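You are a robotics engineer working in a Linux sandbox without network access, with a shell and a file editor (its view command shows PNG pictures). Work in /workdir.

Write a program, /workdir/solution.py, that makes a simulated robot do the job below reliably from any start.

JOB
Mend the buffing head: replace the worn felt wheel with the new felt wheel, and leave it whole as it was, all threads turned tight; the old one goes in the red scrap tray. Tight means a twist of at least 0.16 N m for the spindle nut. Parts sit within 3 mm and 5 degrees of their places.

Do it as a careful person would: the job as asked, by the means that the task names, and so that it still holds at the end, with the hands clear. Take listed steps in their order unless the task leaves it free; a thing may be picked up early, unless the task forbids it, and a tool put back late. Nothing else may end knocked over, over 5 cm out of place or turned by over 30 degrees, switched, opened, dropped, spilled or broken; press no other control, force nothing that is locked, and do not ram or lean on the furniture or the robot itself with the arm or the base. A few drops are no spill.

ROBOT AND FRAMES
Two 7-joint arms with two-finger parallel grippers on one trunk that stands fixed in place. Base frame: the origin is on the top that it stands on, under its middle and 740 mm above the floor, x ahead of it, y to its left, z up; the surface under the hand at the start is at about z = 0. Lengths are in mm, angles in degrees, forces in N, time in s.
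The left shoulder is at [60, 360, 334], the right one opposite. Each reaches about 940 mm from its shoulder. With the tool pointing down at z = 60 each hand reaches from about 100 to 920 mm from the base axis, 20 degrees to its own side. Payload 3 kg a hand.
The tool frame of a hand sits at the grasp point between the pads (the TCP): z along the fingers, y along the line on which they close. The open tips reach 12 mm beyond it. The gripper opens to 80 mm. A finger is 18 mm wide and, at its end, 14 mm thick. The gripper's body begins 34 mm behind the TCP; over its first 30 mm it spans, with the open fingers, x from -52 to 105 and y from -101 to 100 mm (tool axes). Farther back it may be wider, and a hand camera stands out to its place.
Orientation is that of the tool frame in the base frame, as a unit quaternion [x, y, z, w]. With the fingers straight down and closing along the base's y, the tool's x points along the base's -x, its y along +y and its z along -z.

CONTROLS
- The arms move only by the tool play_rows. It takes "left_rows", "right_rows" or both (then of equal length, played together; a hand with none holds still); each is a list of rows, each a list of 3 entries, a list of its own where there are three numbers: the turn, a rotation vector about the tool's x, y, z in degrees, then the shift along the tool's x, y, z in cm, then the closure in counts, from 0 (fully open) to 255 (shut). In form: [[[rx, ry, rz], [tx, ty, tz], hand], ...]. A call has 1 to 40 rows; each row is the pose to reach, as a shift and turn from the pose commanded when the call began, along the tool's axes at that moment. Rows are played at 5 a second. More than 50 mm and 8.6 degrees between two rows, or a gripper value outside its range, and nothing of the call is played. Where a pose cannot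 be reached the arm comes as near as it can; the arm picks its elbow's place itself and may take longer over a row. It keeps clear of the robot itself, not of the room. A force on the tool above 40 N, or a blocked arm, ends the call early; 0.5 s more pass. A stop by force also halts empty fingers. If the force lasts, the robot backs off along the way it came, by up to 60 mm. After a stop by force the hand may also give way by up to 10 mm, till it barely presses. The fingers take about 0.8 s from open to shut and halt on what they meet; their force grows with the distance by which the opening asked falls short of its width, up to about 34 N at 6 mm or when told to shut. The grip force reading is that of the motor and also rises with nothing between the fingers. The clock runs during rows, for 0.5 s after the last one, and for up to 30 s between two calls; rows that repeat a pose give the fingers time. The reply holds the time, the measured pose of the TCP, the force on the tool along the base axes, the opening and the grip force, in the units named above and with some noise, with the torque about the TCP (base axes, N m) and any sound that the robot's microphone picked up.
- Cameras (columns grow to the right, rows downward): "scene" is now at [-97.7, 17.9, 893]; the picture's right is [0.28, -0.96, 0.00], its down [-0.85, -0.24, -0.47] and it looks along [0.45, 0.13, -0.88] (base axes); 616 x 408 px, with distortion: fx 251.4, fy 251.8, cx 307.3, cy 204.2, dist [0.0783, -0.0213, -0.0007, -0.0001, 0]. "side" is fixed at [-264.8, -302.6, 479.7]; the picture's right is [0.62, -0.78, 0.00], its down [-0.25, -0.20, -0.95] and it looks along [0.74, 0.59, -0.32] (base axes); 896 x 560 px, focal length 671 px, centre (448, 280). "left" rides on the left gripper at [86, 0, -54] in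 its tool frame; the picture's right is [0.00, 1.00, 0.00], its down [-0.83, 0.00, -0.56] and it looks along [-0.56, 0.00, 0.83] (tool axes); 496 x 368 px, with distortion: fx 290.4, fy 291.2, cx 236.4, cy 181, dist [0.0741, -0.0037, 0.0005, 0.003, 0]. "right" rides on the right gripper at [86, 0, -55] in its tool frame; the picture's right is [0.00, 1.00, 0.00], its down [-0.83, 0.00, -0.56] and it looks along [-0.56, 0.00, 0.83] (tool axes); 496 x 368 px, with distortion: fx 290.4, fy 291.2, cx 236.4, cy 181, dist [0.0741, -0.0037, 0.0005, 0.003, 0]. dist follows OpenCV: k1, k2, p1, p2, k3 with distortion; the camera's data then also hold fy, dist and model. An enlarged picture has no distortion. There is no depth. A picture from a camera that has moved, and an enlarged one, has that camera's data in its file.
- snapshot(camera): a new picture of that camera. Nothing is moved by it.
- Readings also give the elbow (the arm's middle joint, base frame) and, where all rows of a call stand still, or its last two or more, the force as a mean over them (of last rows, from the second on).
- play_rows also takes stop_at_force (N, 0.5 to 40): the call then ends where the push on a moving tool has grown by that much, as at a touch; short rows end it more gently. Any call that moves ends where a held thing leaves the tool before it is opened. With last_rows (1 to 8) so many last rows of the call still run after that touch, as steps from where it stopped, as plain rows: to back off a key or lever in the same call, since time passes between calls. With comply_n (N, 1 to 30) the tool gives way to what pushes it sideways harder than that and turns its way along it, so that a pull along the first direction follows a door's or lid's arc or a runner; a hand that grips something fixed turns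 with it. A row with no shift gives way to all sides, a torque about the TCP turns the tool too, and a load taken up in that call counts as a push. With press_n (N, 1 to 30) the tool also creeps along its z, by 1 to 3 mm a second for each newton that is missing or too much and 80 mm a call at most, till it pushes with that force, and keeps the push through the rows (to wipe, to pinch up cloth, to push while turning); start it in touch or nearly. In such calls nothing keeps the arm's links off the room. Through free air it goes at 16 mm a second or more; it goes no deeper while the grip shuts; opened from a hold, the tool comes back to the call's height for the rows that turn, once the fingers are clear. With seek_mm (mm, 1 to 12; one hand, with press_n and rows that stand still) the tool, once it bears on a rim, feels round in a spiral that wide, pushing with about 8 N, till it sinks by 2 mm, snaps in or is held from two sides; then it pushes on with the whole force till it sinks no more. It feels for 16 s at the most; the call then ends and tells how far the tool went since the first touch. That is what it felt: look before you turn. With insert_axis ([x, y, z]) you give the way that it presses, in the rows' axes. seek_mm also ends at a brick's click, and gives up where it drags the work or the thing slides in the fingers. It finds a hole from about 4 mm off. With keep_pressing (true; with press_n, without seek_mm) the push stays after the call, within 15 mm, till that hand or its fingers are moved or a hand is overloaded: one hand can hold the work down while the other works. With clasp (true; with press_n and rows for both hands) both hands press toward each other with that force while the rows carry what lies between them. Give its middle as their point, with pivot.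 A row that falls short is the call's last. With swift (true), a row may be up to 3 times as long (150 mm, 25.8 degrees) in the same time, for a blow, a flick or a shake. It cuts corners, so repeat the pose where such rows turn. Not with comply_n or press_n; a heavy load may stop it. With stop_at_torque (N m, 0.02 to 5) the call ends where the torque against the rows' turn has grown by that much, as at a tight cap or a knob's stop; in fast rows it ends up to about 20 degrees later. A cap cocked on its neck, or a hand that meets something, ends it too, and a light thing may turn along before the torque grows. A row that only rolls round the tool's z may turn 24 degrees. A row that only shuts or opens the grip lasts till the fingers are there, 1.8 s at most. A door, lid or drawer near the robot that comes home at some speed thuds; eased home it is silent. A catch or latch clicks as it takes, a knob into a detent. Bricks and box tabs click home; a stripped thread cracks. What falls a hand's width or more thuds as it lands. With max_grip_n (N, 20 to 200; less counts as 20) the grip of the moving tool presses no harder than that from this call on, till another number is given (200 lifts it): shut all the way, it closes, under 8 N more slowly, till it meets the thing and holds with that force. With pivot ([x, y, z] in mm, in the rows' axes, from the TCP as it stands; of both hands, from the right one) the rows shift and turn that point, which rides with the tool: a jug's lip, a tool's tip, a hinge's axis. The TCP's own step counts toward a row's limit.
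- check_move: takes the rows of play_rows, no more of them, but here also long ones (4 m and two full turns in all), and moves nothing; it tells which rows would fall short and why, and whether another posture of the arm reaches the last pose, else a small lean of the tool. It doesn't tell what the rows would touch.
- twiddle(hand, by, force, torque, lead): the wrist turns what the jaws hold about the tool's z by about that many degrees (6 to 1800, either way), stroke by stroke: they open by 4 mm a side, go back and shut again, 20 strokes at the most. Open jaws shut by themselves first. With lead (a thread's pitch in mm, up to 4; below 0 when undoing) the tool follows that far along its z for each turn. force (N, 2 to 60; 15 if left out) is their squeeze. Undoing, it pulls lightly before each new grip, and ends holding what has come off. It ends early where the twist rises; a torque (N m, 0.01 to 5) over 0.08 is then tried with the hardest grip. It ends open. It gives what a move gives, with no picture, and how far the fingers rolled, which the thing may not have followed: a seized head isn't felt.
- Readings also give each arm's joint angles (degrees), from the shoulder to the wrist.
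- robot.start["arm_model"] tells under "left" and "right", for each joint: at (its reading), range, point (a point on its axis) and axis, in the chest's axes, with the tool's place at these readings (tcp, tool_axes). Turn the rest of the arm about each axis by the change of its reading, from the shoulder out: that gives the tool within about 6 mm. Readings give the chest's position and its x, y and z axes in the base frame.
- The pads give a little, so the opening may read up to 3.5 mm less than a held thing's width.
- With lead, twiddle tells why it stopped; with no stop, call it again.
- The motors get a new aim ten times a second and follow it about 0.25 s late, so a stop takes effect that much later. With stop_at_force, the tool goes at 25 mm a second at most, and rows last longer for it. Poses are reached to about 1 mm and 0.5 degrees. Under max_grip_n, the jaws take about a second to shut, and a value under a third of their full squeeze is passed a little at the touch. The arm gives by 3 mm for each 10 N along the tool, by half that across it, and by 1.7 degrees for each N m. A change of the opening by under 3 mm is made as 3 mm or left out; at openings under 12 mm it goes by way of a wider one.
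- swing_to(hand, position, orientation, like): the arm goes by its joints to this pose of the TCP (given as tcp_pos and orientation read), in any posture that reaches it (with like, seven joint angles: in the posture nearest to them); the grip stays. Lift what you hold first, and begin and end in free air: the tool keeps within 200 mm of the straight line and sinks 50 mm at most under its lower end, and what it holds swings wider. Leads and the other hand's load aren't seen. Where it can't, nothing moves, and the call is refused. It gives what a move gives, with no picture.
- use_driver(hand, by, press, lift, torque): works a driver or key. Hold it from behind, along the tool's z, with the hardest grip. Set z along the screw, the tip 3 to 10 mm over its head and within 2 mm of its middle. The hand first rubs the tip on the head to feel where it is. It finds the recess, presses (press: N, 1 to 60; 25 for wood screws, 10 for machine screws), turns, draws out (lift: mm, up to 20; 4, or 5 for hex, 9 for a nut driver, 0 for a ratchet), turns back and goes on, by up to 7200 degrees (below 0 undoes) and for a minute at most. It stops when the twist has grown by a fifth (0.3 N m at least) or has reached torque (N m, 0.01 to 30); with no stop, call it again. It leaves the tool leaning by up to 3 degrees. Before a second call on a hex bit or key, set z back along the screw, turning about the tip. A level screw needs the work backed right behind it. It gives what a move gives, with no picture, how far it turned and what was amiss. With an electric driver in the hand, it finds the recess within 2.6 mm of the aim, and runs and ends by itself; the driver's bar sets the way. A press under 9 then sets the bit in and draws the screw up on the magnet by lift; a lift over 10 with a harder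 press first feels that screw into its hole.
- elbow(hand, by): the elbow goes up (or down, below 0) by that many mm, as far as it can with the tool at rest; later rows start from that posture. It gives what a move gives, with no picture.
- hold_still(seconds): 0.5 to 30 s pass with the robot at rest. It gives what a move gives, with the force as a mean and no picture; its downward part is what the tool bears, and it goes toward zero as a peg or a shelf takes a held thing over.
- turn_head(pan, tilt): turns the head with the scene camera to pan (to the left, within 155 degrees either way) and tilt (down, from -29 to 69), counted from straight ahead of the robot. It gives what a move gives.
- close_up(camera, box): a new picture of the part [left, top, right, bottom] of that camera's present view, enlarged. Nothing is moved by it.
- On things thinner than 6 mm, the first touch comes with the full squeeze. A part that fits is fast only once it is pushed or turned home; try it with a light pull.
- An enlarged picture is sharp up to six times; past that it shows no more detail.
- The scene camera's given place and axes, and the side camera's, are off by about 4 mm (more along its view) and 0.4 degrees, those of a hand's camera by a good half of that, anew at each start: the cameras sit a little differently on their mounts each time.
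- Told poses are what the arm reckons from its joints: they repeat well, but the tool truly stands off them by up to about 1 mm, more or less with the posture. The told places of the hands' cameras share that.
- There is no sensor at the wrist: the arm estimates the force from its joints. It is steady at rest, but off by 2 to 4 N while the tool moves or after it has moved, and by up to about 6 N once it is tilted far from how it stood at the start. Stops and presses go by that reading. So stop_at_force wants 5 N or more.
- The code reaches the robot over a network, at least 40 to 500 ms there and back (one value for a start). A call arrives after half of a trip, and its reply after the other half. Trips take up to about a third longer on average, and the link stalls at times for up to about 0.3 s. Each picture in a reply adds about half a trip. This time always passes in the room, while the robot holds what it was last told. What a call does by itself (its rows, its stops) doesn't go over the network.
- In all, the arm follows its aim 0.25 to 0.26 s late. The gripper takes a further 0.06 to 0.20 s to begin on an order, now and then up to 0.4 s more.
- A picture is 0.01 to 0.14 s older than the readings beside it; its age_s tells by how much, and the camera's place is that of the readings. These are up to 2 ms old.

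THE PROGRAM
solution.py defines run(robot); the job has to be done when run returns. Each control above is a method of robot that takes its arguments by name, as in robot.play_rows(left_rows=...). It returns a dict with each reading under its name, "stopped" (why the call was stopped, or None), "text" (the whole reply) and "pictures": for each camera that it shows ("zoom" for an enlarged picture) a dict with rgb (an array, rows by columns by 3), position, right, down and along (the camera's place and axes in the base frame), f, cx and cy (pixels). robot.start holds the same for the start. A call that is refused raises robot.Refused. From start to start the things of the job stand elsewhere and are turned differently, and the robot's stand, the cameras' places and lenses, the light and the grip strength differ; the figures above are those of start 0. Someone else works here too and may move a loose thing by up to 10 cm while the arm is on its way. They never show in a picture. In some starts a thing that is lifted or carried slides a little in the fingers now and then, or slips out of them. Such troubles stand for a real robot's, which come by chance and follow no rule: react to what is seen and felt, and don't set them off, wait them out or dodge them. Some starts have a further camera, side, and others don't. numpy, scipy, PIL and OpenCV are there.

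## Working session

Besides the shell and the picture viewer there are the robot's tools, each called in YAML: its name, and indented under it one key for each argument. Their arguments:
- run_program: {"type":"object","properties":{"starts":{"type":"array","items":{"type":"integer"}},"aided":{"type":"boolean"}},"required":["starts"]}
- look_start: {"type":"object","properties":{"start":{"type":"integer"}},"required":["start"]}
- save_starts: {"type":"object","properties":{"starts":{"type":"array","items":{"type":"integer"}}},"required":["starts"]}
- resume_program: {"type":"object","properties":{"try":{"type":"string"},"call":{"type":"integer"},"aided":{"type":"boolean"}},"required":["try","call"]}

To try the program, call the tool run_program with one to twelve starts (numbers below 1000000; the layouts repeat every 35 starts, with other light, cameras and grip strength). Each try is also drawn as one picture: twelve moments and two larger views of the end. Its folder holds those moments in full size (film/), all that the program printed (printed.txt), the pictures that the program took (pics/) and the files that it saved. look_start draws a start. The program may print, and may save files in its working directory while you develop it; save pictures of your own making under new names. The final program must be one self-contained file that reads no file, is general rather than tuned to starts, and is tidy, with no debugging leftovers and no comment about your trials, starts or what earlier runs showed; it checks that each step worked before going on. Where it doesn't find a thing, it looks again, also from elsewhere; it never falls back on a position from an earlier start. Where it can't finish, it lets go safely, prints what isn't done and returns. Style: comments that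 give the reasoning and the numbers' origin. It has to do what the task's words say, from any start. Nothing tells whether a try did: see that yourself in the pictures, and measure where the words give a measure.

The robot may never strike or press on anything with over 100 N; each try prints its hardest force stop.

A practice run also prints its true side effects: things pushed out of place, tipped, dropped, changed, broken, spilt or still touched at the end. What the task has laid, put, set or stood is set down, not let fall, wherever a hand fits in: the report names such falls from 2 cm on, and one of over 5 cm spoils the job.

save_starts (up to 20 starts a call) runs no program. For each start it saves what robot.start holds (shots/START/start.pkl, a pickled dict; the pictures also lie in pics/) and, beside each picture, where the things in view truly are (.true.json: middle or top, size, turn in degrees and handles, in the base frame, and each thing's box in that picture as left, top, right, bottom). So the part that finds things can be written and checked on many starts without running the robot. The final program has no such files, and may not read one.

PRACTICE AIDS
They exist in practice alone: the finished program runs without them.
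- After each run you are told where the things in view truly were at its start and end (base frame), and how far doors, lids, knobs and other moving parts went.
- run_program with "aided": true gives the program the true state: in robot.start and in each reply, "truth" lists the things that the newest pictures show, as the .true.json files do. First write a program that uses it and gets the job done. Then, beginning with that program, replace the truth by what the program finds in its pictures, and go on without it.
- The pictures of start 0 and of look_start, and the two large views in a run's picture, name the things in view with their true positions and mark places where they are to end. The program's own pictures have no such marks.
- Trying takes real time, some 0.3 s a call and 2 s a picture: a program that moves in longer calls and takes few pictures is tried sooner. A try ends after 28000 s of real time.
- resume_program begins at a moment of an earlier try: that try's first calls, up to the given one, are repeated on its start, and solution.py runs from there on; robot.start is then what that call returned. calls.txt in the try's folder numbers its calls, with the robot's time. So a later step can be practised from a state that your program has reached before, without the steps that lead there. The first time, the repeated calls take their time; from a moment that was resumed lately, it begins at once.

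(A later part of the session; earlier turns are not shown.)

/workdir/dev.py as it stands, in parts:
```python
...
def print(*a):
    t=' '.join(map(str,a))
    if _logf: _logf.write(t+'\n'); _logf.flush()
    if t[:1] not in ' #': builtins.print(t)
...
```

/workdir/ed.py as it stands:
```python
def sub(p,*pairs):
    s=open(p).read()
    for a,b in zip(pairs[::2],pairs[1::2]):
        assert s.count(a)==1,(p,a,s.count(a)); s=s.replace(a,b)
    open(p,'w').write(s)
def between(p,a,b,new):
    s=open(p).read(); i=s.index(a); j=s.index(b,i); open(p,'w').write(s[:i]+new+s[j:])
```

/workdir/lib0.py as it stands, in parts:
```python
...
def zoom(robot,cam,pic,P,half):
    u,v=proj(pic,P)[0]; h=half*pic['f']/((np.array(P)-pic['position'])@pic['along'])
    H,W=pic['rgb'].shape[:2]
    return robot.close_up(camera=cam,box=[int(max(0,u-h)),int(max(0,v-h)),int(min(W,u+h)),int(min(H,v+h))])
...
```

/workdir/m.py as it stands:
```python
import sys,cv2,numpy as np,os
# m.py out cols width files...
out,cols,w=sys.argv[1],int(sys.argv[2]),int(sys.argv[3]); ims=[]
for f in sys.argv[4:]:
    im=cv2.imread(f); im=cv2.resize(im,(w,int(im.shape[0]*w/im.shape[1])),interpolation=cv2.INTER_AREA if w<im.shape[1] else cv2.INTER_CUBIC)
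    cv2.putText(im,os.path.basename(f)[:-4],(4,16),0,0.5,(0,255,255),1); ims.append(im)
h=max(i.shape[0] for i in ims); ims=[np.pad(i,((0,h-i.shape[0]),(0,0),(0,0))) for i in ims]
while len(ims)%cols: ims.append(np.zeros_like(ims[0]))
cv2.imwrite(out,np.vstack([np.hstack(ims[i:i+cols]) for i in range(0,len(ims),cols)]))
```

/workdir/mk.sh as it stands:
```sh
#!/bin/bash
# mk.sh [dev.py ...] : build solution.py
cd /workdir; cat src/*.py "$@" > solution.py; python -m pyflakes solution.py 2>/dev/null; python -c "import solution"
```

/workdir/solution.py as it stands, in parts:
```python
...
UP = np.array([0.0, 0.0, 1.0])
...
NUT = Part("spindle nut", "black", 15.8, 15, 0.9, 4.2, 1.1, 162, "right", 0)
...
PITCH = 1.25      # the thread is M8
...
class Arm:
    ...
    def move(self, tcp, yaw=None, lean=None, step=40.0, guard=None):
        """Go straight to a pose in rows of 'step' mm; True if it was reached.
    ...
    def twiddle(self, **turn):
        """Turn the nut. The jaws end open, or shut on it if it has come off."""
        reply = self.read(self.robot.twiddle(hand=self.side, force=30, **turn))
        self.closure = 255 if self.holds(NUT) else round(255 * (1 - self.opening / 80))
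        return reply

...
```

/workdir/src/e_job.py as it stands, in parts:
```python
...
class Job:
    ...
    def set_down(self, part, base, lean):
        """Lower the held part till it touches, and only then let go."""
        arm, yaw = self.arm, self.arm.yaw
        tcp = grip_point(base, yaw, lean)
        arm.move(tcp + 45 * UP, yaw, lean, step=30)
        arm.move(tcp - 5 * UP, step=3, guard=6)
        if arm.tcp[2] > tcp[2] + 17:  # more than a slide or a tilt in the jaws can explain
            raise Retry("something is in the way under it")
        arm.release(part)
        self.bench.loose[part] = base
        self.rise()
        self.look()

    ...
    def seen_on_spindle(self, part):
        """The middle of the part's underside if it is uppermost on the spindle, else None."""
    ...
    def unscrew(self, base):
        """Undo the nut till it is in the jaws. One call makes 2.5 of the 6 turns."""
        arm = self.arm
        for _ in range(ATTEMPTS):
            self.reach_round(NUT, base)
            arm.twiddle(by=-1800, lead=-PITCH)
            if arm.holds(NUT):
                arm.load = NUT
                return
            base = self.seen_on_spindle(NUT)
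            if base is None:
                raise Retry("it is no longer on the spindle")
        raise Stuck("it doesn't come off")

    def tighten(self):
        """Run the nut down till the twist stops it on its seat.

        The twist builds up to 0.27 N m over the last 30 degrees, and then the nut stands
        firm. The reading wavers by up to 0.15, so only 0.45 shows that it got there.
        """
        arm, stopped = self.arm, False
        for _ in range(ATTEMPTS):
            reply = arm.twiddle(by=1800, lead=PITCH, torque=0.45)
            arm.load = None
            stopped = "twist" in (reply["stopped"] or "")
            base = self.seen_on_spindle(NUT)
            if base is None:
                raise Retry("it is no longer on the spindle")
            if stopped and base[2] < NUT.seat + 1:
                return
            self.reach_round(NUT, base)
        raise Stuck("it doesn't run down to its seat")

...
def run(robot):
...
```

View /workdir/v/nutflip.png

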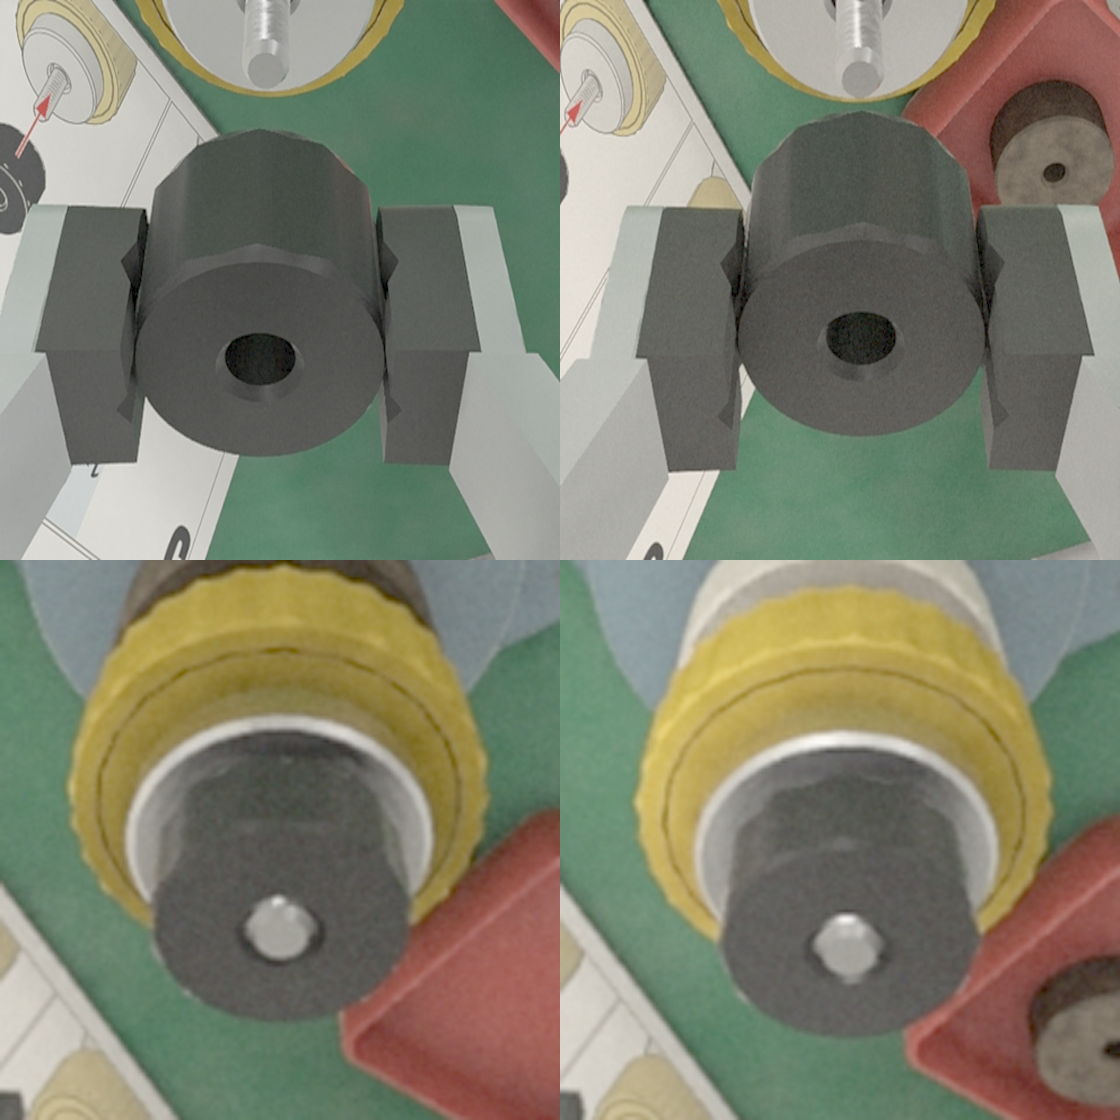

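```bash
cd /workdir && python - <<'EOF'
from ed import *
p='src/e_job.py'
sub(p,'''        arm.move(tcp - 5 * UP, step=3, guard=6)
''','''        arm.move(tcp - 2 * UP, step=3, guard=6)  # as low as the fingertips can go
''')
between(p,'    def tighten(self):','            base = self.seen_on_spindle(NUT)','''    def tighten(self):
        """Run the nut down till the twist stops it on its seat; 0.16 N m is asked for.

        The twist builds up to 0.27 over the last 30 degrees, and then the nut stands firm.
        The reading wavers by up to 0.15, so it takes 0.45 to be sure that it got there.
        Three calls are enough. If the pads slip in a fourth, it is home, and less will do.
        """
        for torque in (0.45, 0.45, 0.45, 0.45, 0.38, 0.31):
            reply = self.arm.twiddle(by=1800, lead=PITCH, torque=torque)
            self.arm.load = None
''')
sub(p,"            if stopped and base[2] < NUT.seat + 1:","            if \"twist\" in (reply[\"stopped\"] or \"\") and base[2] < NUT.seat + 1:")
EOF
./mk.sh; grep -n -A20 'def tighten' solution.py; grep -n -A14 'def set_down' solution.py; awk 'length>100' solution.py
grep -h 'FIT nut dof1' runs/02[056]_*/log.txt | awk '{print $13}' | tr -d ']' | sort -n | awk '$1<178.6' | uniq -c | tr '\n' ' '
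```

```text
1278:    def tighten(self):
1279-        """Run the nut down till the twist stops it on its seat; 0.16 N m is asked for.
1280-
1281-        The twist builds up to 0.27 over the last 30 degrees, and then the nut stands firm.
1282-        The reading wavers by up to 0.15, so it takes 0.45 to be sure that it got there.
1283-        Three calls are enough. If the pads slip in a fourth, it is home, and less will do.
1284-        """
1285-        for torque in (0.45, 0.45, 0.45, 0.45, 0.38, 0.31):
1286-            reply = self.arm.twiddle(by=1800, lead=PITCH, torque=torque)
1287-            self.arm.load = None
1288-            base = self.seen_on_spindle(NUT)
1289-            if base is None:
1290-                raise Retry("it is no longer on the spindle")
1291-            if "twist" in (reply["stopped"] or "") and base[2] < NUT.seat + 1:
1292-                return
1293-            self.reach_round(NUT, base)
1294-        raise Stuck("it doesn't run down to its seat")
1295-
1296-    # ---- the steps. Each starts with empty hands and looks for itself where its part is.
1297-
1298-    def take_off(self, part):
1138:    def set_down(self, part, base, lean):
1139-        """Lower the held part till it touches, and only then let go."""
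1140-        arm, yaw = self.arm, self.arm.yaw
1141-        tcp = grip_point(base, yaw, lean)
1142-        arm.move(tcp + 45 * UP, yaw, lean, step=30)
1143-        arm.move(tcp - 2 * UP, step=3, guard=6)  # as low as the fingertips can go
1144-        if arm.tcp[2] > tcp[2] + 17:  # more than a slide or a tilt in the jaws can explain
1145-            raise Retry("something is in the way under it")
1146-        arm.release(part)
1147-        self.bench.loose[part] = base
1148-        self.rise()
1149-        self.look()
1150-
1151-    def park(self, part, lean, next_side, next_lean):
1152-        """Set the held part on free bench, where the next grip can take it up again."""
```

```bash
cd /workdir && for f in runs/0{19,20,25,26}_*/log.txt; do awk '/rose to the torque asked for., .t/{f=1} f&&/FIT nut dof1/{print; f=0}' $f; done | sed 's/.*-> \[[^,]*, [^,]*, \([0-9.]*\)\].*/\1/' | sort -n | uniq -c | tr '\n' ' '
```

```text
      1 176.2       1 176.5       4 176.7       4 176.8       4 176.9       3 177.0       6 177.1       2 177.2       3 177.3       2 177.4       1 177.6 
```

```bash
cd /workdir && python - <<'EOF'
from ed import *
p='src/e_job.py'
sub(p,'''            if "twist" in (reply["stopped"] or "") and base[2] < NUT.seat + 1:
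''','''            # A nut that jams on the way twists too, so it has to be seen within a turn of home.
            if "twist" in (reply["stopped"] or "") and base[2] < NUT.seat + PITCH:
''')
EOF
./mk.sh; awk 'length>100' solution.py; grep -c 'development' solution.py; cp solution.py old/solution_clean2.py; cp -r src old/src_ctx4
```

```text
0
```

run_program:
  starts: [36541,37839,39137,40435,41733,43031,44329,45627,46925,48223,49521,50819]

```text
start 36541: the program ran to its end; ended at 721 s after 238 calls; force stops 0; side effects: none; picture: runs/027_start36541/film.png
truly, at the start (base frame, mm): new felt wheel middle [273.0, 8.0, 10.0], turned 54.0 degrees; spacer collar middle [365.0, 210.0, 126.0], turned -90.0 degrees; cotton mop middle [365.0, 210.0, 143.0], turned -90.0 degrees; clamping flange middle [365.0, 210.0, 157.0], turned -90.0 degrees; spindle nut middle [365.0, 210.0, 169.0], turned -90.0 degrees; worn felt wheel middle [365.0, 210.0, 108.0], turned -90.0 degrees; red scrap tray top [221.0, 274.0, 4.0], turned -104.0 degrees; buffing head leaflet middle [582.0, 107.0, 133.0], turned -95.0 degrees
truly, at the end (base frame, mm): new felt wheel middle [365.0, 210.0, 108.0], turned 82.0 degrees; spacer collar middle [365.0, 210.0, 126.0], turned -91.0 degrees; cotton mop middle [365.0, 210.0, 143.0], turned -179.0 degrees; clamping flange middle [365.0, 210.0, 157.0], turned -103.0 degrees; spindle nut middle [365.0, 210.0, 169.0], turned 166.0 degrees; worn felt wheel middle [222.0, 273.0, 14.0], turned -87.0 degrees; red scrap tray top [221.0, 275.0, 4.0], turned -104.0 degrees; sunglasses leaflet middle [629.0, -480.0, 133.0], turned -90.0 degrees; lens rest middle [355.0, -680.0, 12.0], turned -90.0 degrees; black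 sunglass front middle [355.0, -265.0, 24.0], turned -90.0 degrees; brown sunglass front middle [429.0, -265.0, 24.0], turned -90.0 degrees
The new wheel is on, the nut is tight and the worn wheel lies in the tray.

start 37839: the program ran to its end; ended at 832 s after 271 calls; force stops 0; side effects: none; picture: runs/027_start37839/film.png
truly, at the start (base frame, mm): new felt wheel middle [249.0, 88.0, 10.0], turned 88.0 degrees; spacer collar middle [365.0, 210.0, 126.0], turned -90.0 degrees; cotton mop middle [365.0, 210.0, 143.0], turned -90.0 degrees; clamping flange middle [365.0, 210.0, 157.0], turned -90.0 degrees; spindle nut middle [365.0, 210.0, 169.0], turned -90.0 degrees; worn felt wheel middle [365.0, 210.0, 108.0], turned -90.0 degrees; red scrap tray top [259.0, 353.0, 4.0], turned -128.0 degrees; buffing head leaflet middle [554.0, 135.0, 133.0], turned -96.0 degrees
truly, at the end (base frame, mm): new felt wheel middle [365.0, 210.0, 108.0], turned 147.0 degrees; spacer collar middle [365.0, 210.0, 126.0], turned -93.0 degrees; cotton mop middle [365.0, 210.0, 143.0], turned -29.0 degrees; clamping flange middle [365.0, 210.0, 157.0], turned -91.0 degrees; spindle nut middle [365.0, 210.0, 169.0], turned 129.0 degrees; worn felt wheel middle [268.0, 349.0, 14.0], turned -87.0 degrees; red scrap tray top [259.0, 353.0, 4.0], turned -128.0 degrees; sunglasses leaflet middle [629.0, -480.0, 133.0], turned -90.0 degrees; red scrap tray middle [259.0, 353.0, 15.0], turned -128.0 degrees; lens rest middle [355.0, -680.0, 12.0], turned -90.0 degrees; black sunglass front middle [355.0, -265.0, 24.0], turned -90.0 degrees; brown sunglass front middle [429.0, -265.0, 24.0], turned -90.0 degrees
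spindle nut: it has left the jaws; trying again
The new wheel is on, the nut is tight and the worn wheel lies in the tray.

start 39137: the program ran to its end; ended at 746 s after 239 calls; force stops 0; side effects: none; picture: runs/027_start39137/film.png
truly, at the start (base frame, mm): new felt wheel middle [221.0, 83.0, 10.0], turned 65.0 degrees; spacer collar middle [365.0, 210.0, 126.0], turned -90.0 degrees; cotton mop middle [365.0, 210.0, 143.0], turned -90.0 degrees; clamping flange middle [365.0, 210.0, 157.0], turned -90.0 degrees; spindle nut middle [365.0, 210.0, 169.0], turned -90.0 degrees; worn felt wheel middle [365.0, 210.0, 108.0], turned -90.0 degrees; red scrap tray top [283.0, 383.0, 4.0], turned -113.0 degrees; buffing head leaflet middle [557.0, 156.0, 133.0], turned -98.0 degrees; red scrap tray middle [283.0, 383.0, 15.0], turned -113.0 degrees
truly, at the end (base frame, mm): new felt wheel middle [365.0, 210.0, 108.0], turned 108.0 degrees; spacer collar middle [365.0, 210.0, 126.0], turned -74.0 degrees; cotton mop middle [365.0, 210.0, 143.0], turned -90.0 degrees; clamping flange middle [365.0, 210.0, 157.0], turned -90.0 degrees; spindle nut middle [365.0, 210.0, 169.0], turned 168.0 degrees; worn felt wheel middle [294.0, 377.0, 14.0], turned -75.0 degrees; red scrap tray top [283.0, 383.0, 4.0], turned -113.0 degrees; sunglasses leaflet middle [629.0, -480.0, 133.0], turned -90.0 degrees; red scrap tray middle [283.0, 383.0, 15.0], turned -113.0 degrees; lens rest middle [355.0, -680.0, 12.0], turned -90.0 degrees; black sunglass front middle [355.0, -265.0, 24.0], turned -90.0 degrees; brown sunglass front middle [429.0, -265.0, 24.0], turned -90.0 degrees
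The new wheel is on, the nut is tight and the worn wheel lies in the tray.

start 40435: the program ran to its end; ended at 689 s after 230 calls; force stops 0; side effects: none; picture: runs/027_start40435/film.png
truly, at the start (base frame, mm): new felt wheel middle [368.0, 75.0, 10.0], turned -173.0 degrees; spacer collar middle [365.0, 210.0, 126.0], turned -90.0 degrees; cotton mop middle [365.0, 210.0, 143.0], turned -90.0 degrees; clamping flange middle [365.0, 210.0, 157.0], turned -90.0 degrees; spindle nut middle [365.0, 210.0, 169.0], turned -90.0 degrees; worn felt wheel middle [365.0, 210.0, 108.0], turned -90.0 degrees; red scrap tray top [334.0, 409.0, 4.0], turned -121.0 degrees; buffing head leaflet middle [599.0, 159.0, 133.0], turned -82.0 degrees
truly, at the end (base frame, mm): new felt wheel middle [365.0, 210.0, 108.0], turned -141.0 degrees; spacer collar middle [365.0, 210.0, 126.0], turned -89.0 degrees; cotton mop middle [365.0, 210.0, 143.0], turned -89.0 degrees; clamping flange middle [365.0, 210.0, 157.0], turned -90.0 degrees; spindle nut middle [365.0, 210.0, 169.0], turned 173.0 degrees; worn felt wheel middle [345.0, 403.0, 14.0], turned -85.0 degrees; red scrap tray top [334.0, 409.0, 4.0], turned -121.0 degrees; sunglasses leaflet middle [629.0, -480.0, 133.0], turned -90.0 degrees; red scrap tray middle [334.0, 409.0, 15.0], turned -121.0 degrees; lens rest middle [355.0, -680.0, 12.0], turned -90.0 degrees; black sunglass front middle [355.0, -265.0, 24.0], turned -90.0 degrees; brown sunglass front middle [429.0, -265.0, 24.0], turned -90.0 degrees
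The new wheel is on, the nut is tight and the worn wheel lies in the tray.

start 41733: the program ran to its end; ended at 744 s after 232 calls; force stops 0; side effects: none; picture: runs/027_start41733/film.png
truly, at the start (base frame, mm): new felt wheel middle [258.0, 49.0, 10.0], turned 144.0 degrees; spacer collar middle [365.0, 210.0, 126.0], turned -90.0 degrees; cotton mop middle [365.0, 210.0, 143.0], turned -90.0 degrees; clamping flange middle [365.0, 210.0, 157.0], turned -90.0 degrees; spindle nut middle [365.0, 210.0, 169.0], turned -90.0 degrees; worn felt wheel middle [365.0, 210.0, 108.0], turned -90.0 degrees; red scrap tray top [384.0, 393.0, 4.0], turned -100.0 degrees; red scrap tray middle [384.0, 393.0, 15.0], turned -100.0 degrees; buffing head leaflet middle [601.0, 285.0, 133.0], turned -84.0 degrees
truly, at the end (base frame, mm): new felt wheel middle [365.0, 210.0, 108.0], turned 175.0 degrees; spacer collar middle [365.0, 210.0, 126.0], turned -91.0 degrees; cotton mop middle [365.0, 210.0, 143.0], turned -90.0 degrees; clamping flange middle [365.0, 210.0, 157.0], turned -95.0 degrees; spindle nut middle [365.0, 210.0, 169.0], turned 166.0 degrees; worn felt wheel middle [387.0, 392.0, 14.0], turned -73.0 degrees; red scrap tray top [384.0, 393.0, 4.0], turned -100.0 degrees; sunglasses leaflet middle [629.0, -480.0, 133.0], turned -90.0 degrees; red scrap tray middle [384.0, 393.0, 15.0], turned -100.0 degrees; buffing head leaflet middle [601.0, 285.0, 133.0], turned -84.0 degrees; lens rest middle [355.0, -680.0, 12.0], turned -90.0 degrees; black sunglass front middle [355.0, -265.0, 24.0], turned -90.0 degrees; brown sunglass front middle [429.0, -265.0, 24.0], turned -90.0 degrees
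The new wheel is on, the nut is tight and the worn wheel lies in the tray.

start 43031: the program ran to its end; ended at 685 s after 230 calls; force stops 0; side effects: none; picture: runs/027_start43031/film.png
truly, at the start (base frame, mm): new felt wheel middle [327.0, 69.0, 10.0], turned 103.0 degrees; spacer collar middle [365.0, 210.0, 126.0], turned -90.0 degrees; cotton mop middle [365.0, 210.0, 143.0], turned -90.0 degrees; clamping flange middle [365.0, 210.0, 157.0], turned -90.0 degrees; spindle nut middle [365.0, 210.0, 169.0], turned -90.0 degrees; worn felt wheel middle [365.0, 210.0, 108.0], turned -90.0 degrees; red scrap tray top [355.0, 417.0, 4.0], turned -82.0 degrees; buffing head leaflet middle [581.0, 252.0, 133.0], turned -101.0 degrees
truly, at the end (base frame, mm): new felt wheel middle [365.0, 210.0, 108.0], turned 169.0 degrees; spacer collar middle [365.0, 210.0, 126.0], turned -90.0 degrees; cotton mop middle [365.0, 210.0, 143.0], turned -91.0 degrees; clamping flange middle [365.0, 210.0, 157.0], turned -104.0 degrees; spindle nut middle [365.0, 210.0, 169.0], turned 167.0 degrees; worn felt wheel middle [367.0, 418.0, 14.0], turned -55.0 degrees; red scrap tray top [355.0, 417.0, 4.0], turned -82.0 degrees; sunglasses leaflet middle [629.0, -480.0, 133.0], turned -90.0 degrees; red scrap tray middle [355.0, 417.0, 15.0], turned -82.0 degrees; buffing head leaflet middle [581.0, 252.0, 133.0], turned -101.0 degrees; lens rest middle [355.0, -680.0, 12.0], turned -90.0 degrees; black sunglass front middle [355.0, -265.0, 24.0], turned -90.0 degrees; brown sunglass front middle [429.0, -265.0, 24.0], turned -90.0 degrees
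The new wheel is on, the nut is tight and the worn wheel lies in the tray.

start 44329: the program ran to its end; ended at 731 s after 231 calls; force stops 0; side effects: none; picture: runs/027_start44329/film.png
truly, at the start (base frame, mm): new felt wheel middle [310.0, 66.0, 10.0], turned 135.0 degrees; spacer collar middle [365.0, 210.0, 126.0], turned -90.0 degrees; cotton mop middle [365.0, 210.0, 143.0], turned -90.0 degrees; clamping flange middle [365.0, 210.0, 157.0], turned -90.0 degrees; spindle nut middle [365.0, 210.0, 169.0], turned -90.0 degrees; worn felt wheel middle [365.0, 210.0, 108.0], turned -90.0 degrees; red scrap tray top [370.0, 423.0, 4.0], turned -60.0 degrees; buffing head leaflet middle [588.0, 240.0, 133.0], turned -89.0 degrees; red scrap tray middle [370.0, 423.0, 15.0], turned -60.0 degrees
truly, at the end (base frame, mm): new felt wheel middle [365.0, 210.0, 108.0], turned 160.0 degrees; spacer collar middle [365.0, 210.0, 126.0], turned -88.0 degrees; cotton mop middle [365.0, 210.0, 143.0], turned -105.0 degrees; clamping flange middle [365.0, 210.0, 157.0], turned -90.0 degrees; spindle nut middle [365.0, 210.0, 169.0], turned 156.0 degrees; worn felt wheel middle [371.0, 423.0, 14.0], turned -46.0 degrees; red scrap tray top [370.0, 423.0, 4.0], turned -60.0 degrees; sunglasses leaflet middle [629.0, -480.0, 133.0], turned -90.0 degrees; red scrap tray middle [370.0, 423.0, 15.0], turned -60.0 degrees; lens rest middle [355.0, -680.0, 12.0], turned -90.0 degrees; black sunglass front middle [355.0, -265.0, 24.0], turned -90.0 degrees; brown sunglass front middle [429.0, -265.0, 24.0], turned -90.0 degrees; buffing head leaflet middle [588.0, 240.0, 133.0], turned -89.0 degrees
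The new wheel is on, the nut is tight and the worn wheel lies in the tray.

start 45627: the program ran to its end; ended at 746 s after 233 calls; force stops 0; side effects: none; picture: runs/027_start45627/film.png
truly, at the start (base frame, mm): new felt wheel middle [187.0, 195.0, 10.0], turned -34.0 degrees; spacer collar middle [365.0, 210.0, 126.0], turned -90.0 degrees; cotton mop middle [365.0, 210.0, 143.0], turned -90.0 degrees; clamping flange middle [365.0, 210.0, 157.0], turned -90.0 degrees; spindle nut middle [365.0, 210.0, 169.0], turned -90.0 degrees; worn felt wheel middle [365.0, 210.0, 108.0], turned -90.0 degrees; red scrap tray top [365.0, 372.0, 4.0], turned -90.0 degrees; red scrap tray middle [365.0, 372.0, 15.0], turned -90.0 degrees; buffing head leaflet middle [595.0, 234.0, 133.0], turned -83.0 degrees
truly, at the end (base frame, mm): new felt wheel middle [365.0, 210.0, 108.0], turned -38.0 degrees; spacer collar middle [365.0, 210.0, 126.0], turned -93.0 degrees; cotton mop middle [365.0, 210.0, 143.0], turned -90.0 degrees; clamping flange middle [365.0, 210.0, 157.0], turned -90.0 degrees; spindle nut middle [365.0, 210.0, 169.0], turned 166.0 degrees; worn felt wheel middle [378.0, 372.0, 14.0], turned -64.0 degrees; red scrap tray top [365.0, 372.0, 4.0], turned -90.0 degrees; sunglasses leaflet middle [629.0, -480.0, 133.0], turned -90.0 degrees; red scrap tray middle [365.0, 372.0, 15.0], turned -90.0 degrees; lens rest middle [355.0, -680.0, 12.0], turned -90.0 degrees; black sunglass front middle [355.0, -265.0, 24.0], turned -90.0 degrees; brown sunglass front middle [429.0, -265.0, 24.0], turned -90.0 degrees
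The new wheel is on, the nut is tight and the worn wheel lies in the tray.

start 46925: the program ran to its end; ended at 753 s after 245 calls; force stops 0; side effects: none; picture: runs/027_start46925/film.png
truly, at the start (base frame, mm): new felt wheel middle [213.0, -53.0, 10.0], turned 28.0 degrees; spacer collar middle [365.0, 210.0, 126.0], turned -90.0 degrees; cotton mop middle [365.0, 210.0, 143.0], turned -90.0 degrees; clamping flange middle [365.0, 210.0, 157.0], turned -90.0 degrees; spindle nut middle [365.0, 210.0, 169.0], turned -90.0 degrees; worn felt wheel middle [365.0, 210.0, 108.0], turned -90.0 degrees; red scrap tray top [324.0, 428.0, 4.0], turned -111.0 degrees; buffing head leaflet middle [574.0, 246.0, 133.0], turned -77.0 degrees; red scrap tray middle [324.0, 428.0, 15.0], turned -111.0 degrees
truly, at the end (base frame, mm): new felt wheel middle [365.0, 210.0, 108.0], turned 72.0 degrees; spacer collar middle [365.0, 210.0, 126.0], turned -91.0 degrees; cotton mop middle [365.0, 210.0, 143.0], turned -91.0 degrees; clamping flange middle [365.0, 210.0, 157.0], turned -90.0 degrees; spindle nut middle [365.0, 210.0, 169.0], turned 169.0 degrees; worn felt wheel middle [336.0, 426.0, 14.0], turned -66.0 degrees; red scrap tray top [324.0, 428.0, 4.0], turned -111.0 degrees; sunglasses leaflet middle [629.0, -480.0, 133.0], turned -90.0 degrees; red scrap tray middle [324.0, 428.0, 15.0], turned -111.0 degrees; buffing head leaflet middle [574.0, 246.0, 133.0], turned -77.0 degrees; lens rest middle [355.0, -680.0, 12.0], turned -90.0 degrees; black sunglass front middle [355.0, -265.0, 24.0], turned -90.0 degrees; brown sunglass front middle [429.0, -265.0, 24.0], turned -90.0 degrees
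The new wheel is on, the nut is tight and the worn wheel lies in the tray.

start 48223: the program ran to its end; ended at 693 s after 233 calls; force stops 0; side effects: none; picture: runs/027_start48223/film.png
truly, at the start (base frame, mm): new felt wheel middle [331.0, -25.0, 10.0], turned 21.0 degrees; spacer collar middle [365.0, 210.0, 126.0], turned -90.0 degrees; cotton mop middle [365.0, 210.0, 143.0], turned -90.0 degrees; clamping flange middle [365.0, 210.0, 157.0], turned -90.0 degrees; spindle nut middle [365.0, 210.0, 169.0], turned -90.0 degrees; worn felt wheel middle [365.0, 210.0, 108.0], turned -90.0 degrees; red scrap tray top [242.0, 321.0, 4.0], turned -121.0 degrees; buffing head leaflet middle [613.0, 159.0, 133.0], turned -87.0 degrees
truly, at the end (base frame, mm): new felt wheel middle [365.0, 210.0, 108.0], turned 48.0 degrees; spacer collar middle [365.0, 210.0, 126.0], turned -90.0 degrees; cotton mop middle [365.0, 210.0, 143.0], turned -90.0 degrees; clamping flange middle [365.0, 210.0, 157.0], turned -89.0 degrees; spindle nut middle [365.0, 210.0, 169.0], turned 171.0 degrees; worn felt wheel middle [251.0, 316.0, 14.0], turned -77.0 degrees; red scrap tray top [242.0, 321.0, 4.0], turned -121.0 degrees; sunglasses leaflet middle [629.0, -480.0, 133.0], turned -90.0 degrees; lens rest middle [355.0, -680.0, 12.0], turned -90.0 degrees; black sunglass front middle [355.0, -265.0, 24.0], turned -90.0 degrees; brown sunglass front middle [429.0, -265.0, 24.0], turned -90.0 degrees
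The new wheel is on, the nut is tight and the worn wheel lies in the tray.

start 49521: the program ran to its end; ended at 717 s after 231 calls; force stops 0; side effects: none; picture: runs/027_start49521/film.png
truly, at the start (base frame, mm): new felt wheel middle [209.0, 64.0, 10.0], turned -113.0 degrees; spacer collar middle [365.0, 210.0, 126.0], turned -90.0 degrees; cotton mop middle [365.0, 210.0, 143.0], turned -90.0 degrees; clamping flange middle [365.0, 210.0, 157.0], turned -90.0 degrees; spindle nut middle [365.0, 210.0, 169.0], turned -90.0 degrees; worn felt wheel middle [365.0, 210.0, 108.0], turned -90.0 degrees; buffing head leaflet middle [549.0, 119.0, 133.0], turned -94.0 degrees; red scrap tray middle [289.0, 395.0, 15.0], turned -94.0 degrees
truly, at the end (base frame, mm): new felt wheel middle [365.0, 210.0, 108.0], turned -75.0 degrees; spacer collar middle [365.0, 210.0, 126.0], turned -60.0 degrees; cotton mop middle [365.0, 210.0, 143.0], turned -90.0 degrees; clamping flange middle [365.0, 210.0, 157.0], turned -89.0 degrees; spindle nut middle [365.0, 210.0, 169.0], turned 152.0 degrees; worn felt wheel middle [300.0, 394.0, 14.0], turned -70.0 degrees; red scrap tray top [288.0, 395.0, 4.0], turned -94.0 degrees; sunglasses leaflet middle [629.0, -480.0, 133.0], turned -90.0 degrees; red scrap tray middle [288.0, 395.0, 15.0], turned -94.0 degrees; lens rest middle [355.0, -680.0, 12.0], turned -90.0 degrees; black sunglass front middle [355.0, -265.0, 24.0], turned -90.0 degrees; brown sunglass front middle [429.0, -265.0, 24.0], turned -90.0 degrees
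The new wheel is on, the nut is tight and the worn wheel lies in the tray.

start 50819: the program ran to its end; ended at 756 s after 239 calls; force stops 0; side effects: none; picture: runs/027_start50819/film.png
truly, at the start (base frame, mm): new felt wheel middle [445.0, -44.0, 10.0], turned -54.0 degrees; spacer collar middle [365.0, 210.0, 126.0], turned -90.0 degrees; cotton mop middle [365.0, 210.0, 143.0], turned -90.0 degrees; clamping flange middle [365.0, 210.0, 157.0], turned -90.0 degrees; spindle nut middle [365.0, 210.0, 169.0], turned -90.0 degrees; worn felt wheel middle [365.0, 210.0, 108.0], turned -90.0 degrees; red scrap tray middle [288.0, 436.0, 15.0], turned -110.0 degrees; buffing head leaflet middle [588.0, 304.0, 133.0], turned -86.0 degrees
truly, at the end (base frame, mm): 
spindle nut: it has left the jaws; trying again
The new wheel is on, the nut is tight and the worn wheel lies in the tray.
```

```bash
cd /workdir && ls runs/027_start50819/pics | grep png | tail -9 | tr '\n' ' '; echo; grep -H 'FIT.*dof3.*, 1[78][0-9])' runs/0{17,19,20}_*/log.txt | cut -c1-200
```

```text
226_right.png 229_right.png 235_zoom.png 244_right.png 252_right.png 260_right.png 261_right.png 264_left.png 265_zoom.png 
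runs/019_start572/log.txt:   #374 FIT nut dof3 from [364.7, 209.6, 215.9] -> [363.8, 209.4, 214.9] pitch -0.3 contrast 0.77 shows True | truth ([365.0, 209.0, 207.0], 180)
runs/019_start680/log.txt:   #219 FIT mop dof3 from [364.0, 209.5, 219.0] -> [363.5, 208.7, 219.4] pitch -0.4 contrast 0.67 shows True | truth ([364.0, 210.0, 210.0], 179)
runs/019_start716/log.txt:   #309 FIT mop dof3 from [362.8, 208.4, 217.9] -> [362.2, 208.1, 217.9] pitch -0.3 contrast 0.72 shows True | truth ([363.0, 209.0, 209.0], 180)
runs/019_start825/log.txt:   #177 FIT new dof3 from [365.5, 209.5, 218.3] -> [364.5, 209.9, 225.6] pitch 7.9 contrast 0.60 shows True | truth ([364.0, 211.0, 213.0], 171)
runs/019_start825/log.txt:   #200 FIT new dof3 from [365.1, 209.6, 218.3] -> [365.4, 209.7, 218.4] pitch -0.9 contrast 0.71 shows True | truth ([365.0, 210.0, 209.0], 179)
runs/019_start936/log.txt:   #230 FIT new dof3 from [365.6, 210.1, 218.0] -> [365.7, 209.9, 218.7] pitch -0.7 contrast 0.69 shows True | truth ([365.0, 210.0, 208.0], 180)
runs/020_start1405/log.txt:   #249 FIT flange dof3 from [366.2, 210.6, 209.7] -> [366.0, 210.2, 209.5] pitch -0.6 contrast 0.58 shows True | truth ([366.0, 210.0, 205.0], 180)
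runs/020_start1408/log.txt:   #262 FIT new dof3 from [363.7, 211.0, 218.3] -> [363.4, 211.3, 217.8] pitch -0.9 contrast 0.70 shows True | truth ([364.0, 211.0, 208.0], 180)
runs/020_start716/log.txt:   #240 FIT mop dof3 from [364.3, 209.7, 218.0] -> [363.5, 208.5, 217.9] pitch -0.3 contrast 0.65 shows True | truth ([364.0, 209.0, 209.0], 180)
runs/020_start716/log.txt:   #264 FIT flange dof3 from [363.0, 209.5, 210.1] -> [363.7, 210.2, 208.7] pitch -0.5 contrast 0.64 shows True | truth ([364.0, 210.0, 205.0], 180)
```

View /workdir/runs/027_start50819/film.png

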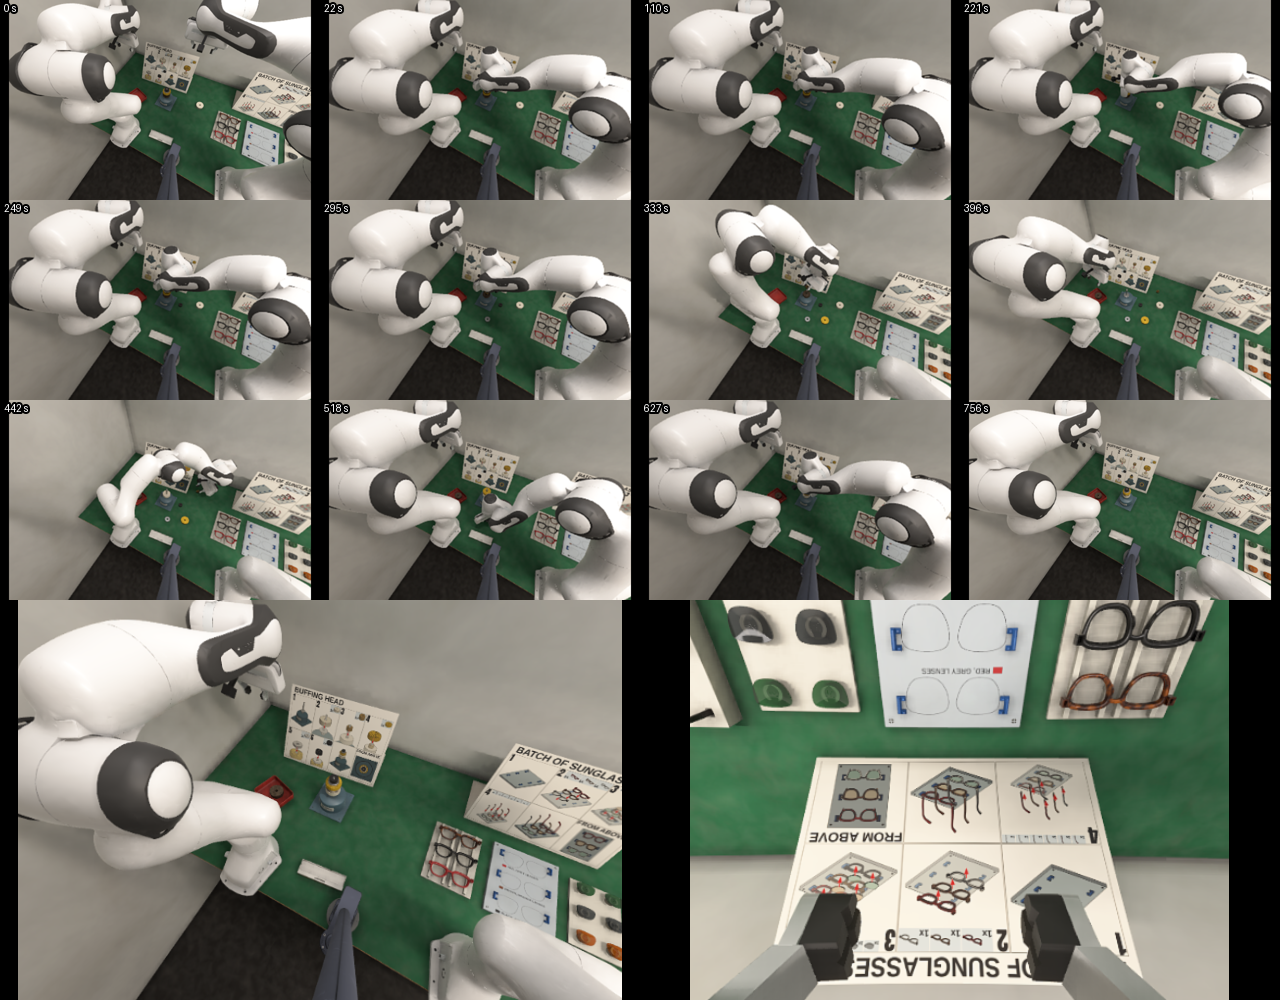

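```bash
cd /workdir && python - <<'EOF'
import cv2,numpy as np,glob,re
def g(f,box=None,w=400,t=''):
    im=cv2.imread(f)
    if box: im=im[box[1]:box[3],box[0]:box[2]]
    im=cv2.resize(im,(w,w),interpolation=cv2.INTER_AREA); im=(255*(im/255)**.75).astype(np.uint8)
    cv2.putText(im,t,(4,18),0,.6,(0,255,255),2); return im
def zooms(run):
    # pair zoom pictures with log lines in order
    ls=[l for l in open(f'runs/{run}/log.txt') if 'dof3' in l or 'STRAY' in l]
    return sorted(glob.glob(f'runs/{run}/pics/*zoom.png'))
for r in('020_start716','020_start1408'): print([z[-12:] for z in zooms(r)]); print([(l.split()[0],l.split()[2]) for l in open(f'runs/{r}/log.txt') if 'dof3' in l])
a='runs/027_start50819/pics/'
cv2.imwrite('v/e50819.png',np.hstack([g(a+'260_right.png',(130,80,350,300),500),g(a+'265_zoom.png',w=500),g('runs/027_start50819/film/'+sorted(__import__('os').listdir('runs/027_start50819/film'))[-1],(230,140,370,280),500)]))
import subprocess
subprocess.run(['python','m.py','v/z716.png','5','300']+zooms('020_start716')+zooms('020_start1408'))
EOF
```

```text
['070_zoom.png', '089_zoom.png', '150_zoom.png', '167_zoom.png', '183_zoom.png', '208_zoom.png', '223_zoom.png', '244_zoom.png', '266_zoom.png', '292_zoom.png', '312_zoom.png', '342_zoom.png']
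[('#199', 'new'), ('#219', 'collar'), ('#240', 'mop'), ('#264', 'flange'), ('#284', 'nut')]
['150_zoom.png', '166_zoom.png', '190_zoom.png', '214_zoom.png', '233_zoom.png', '238_zoom.png', '251_zoom.png', '256_zoom.png', '277_zoom.png', '289_zoom.png', '310_zoom.png', '332_zoom.png', '353_zoom.png', '374_zoom.png', '405_zoom.png']
[('#262', 'new'), ('#282', 'collar'), ('#303', 'mop'), ('#323', 'flange'), ('#343', 'nut')]
```

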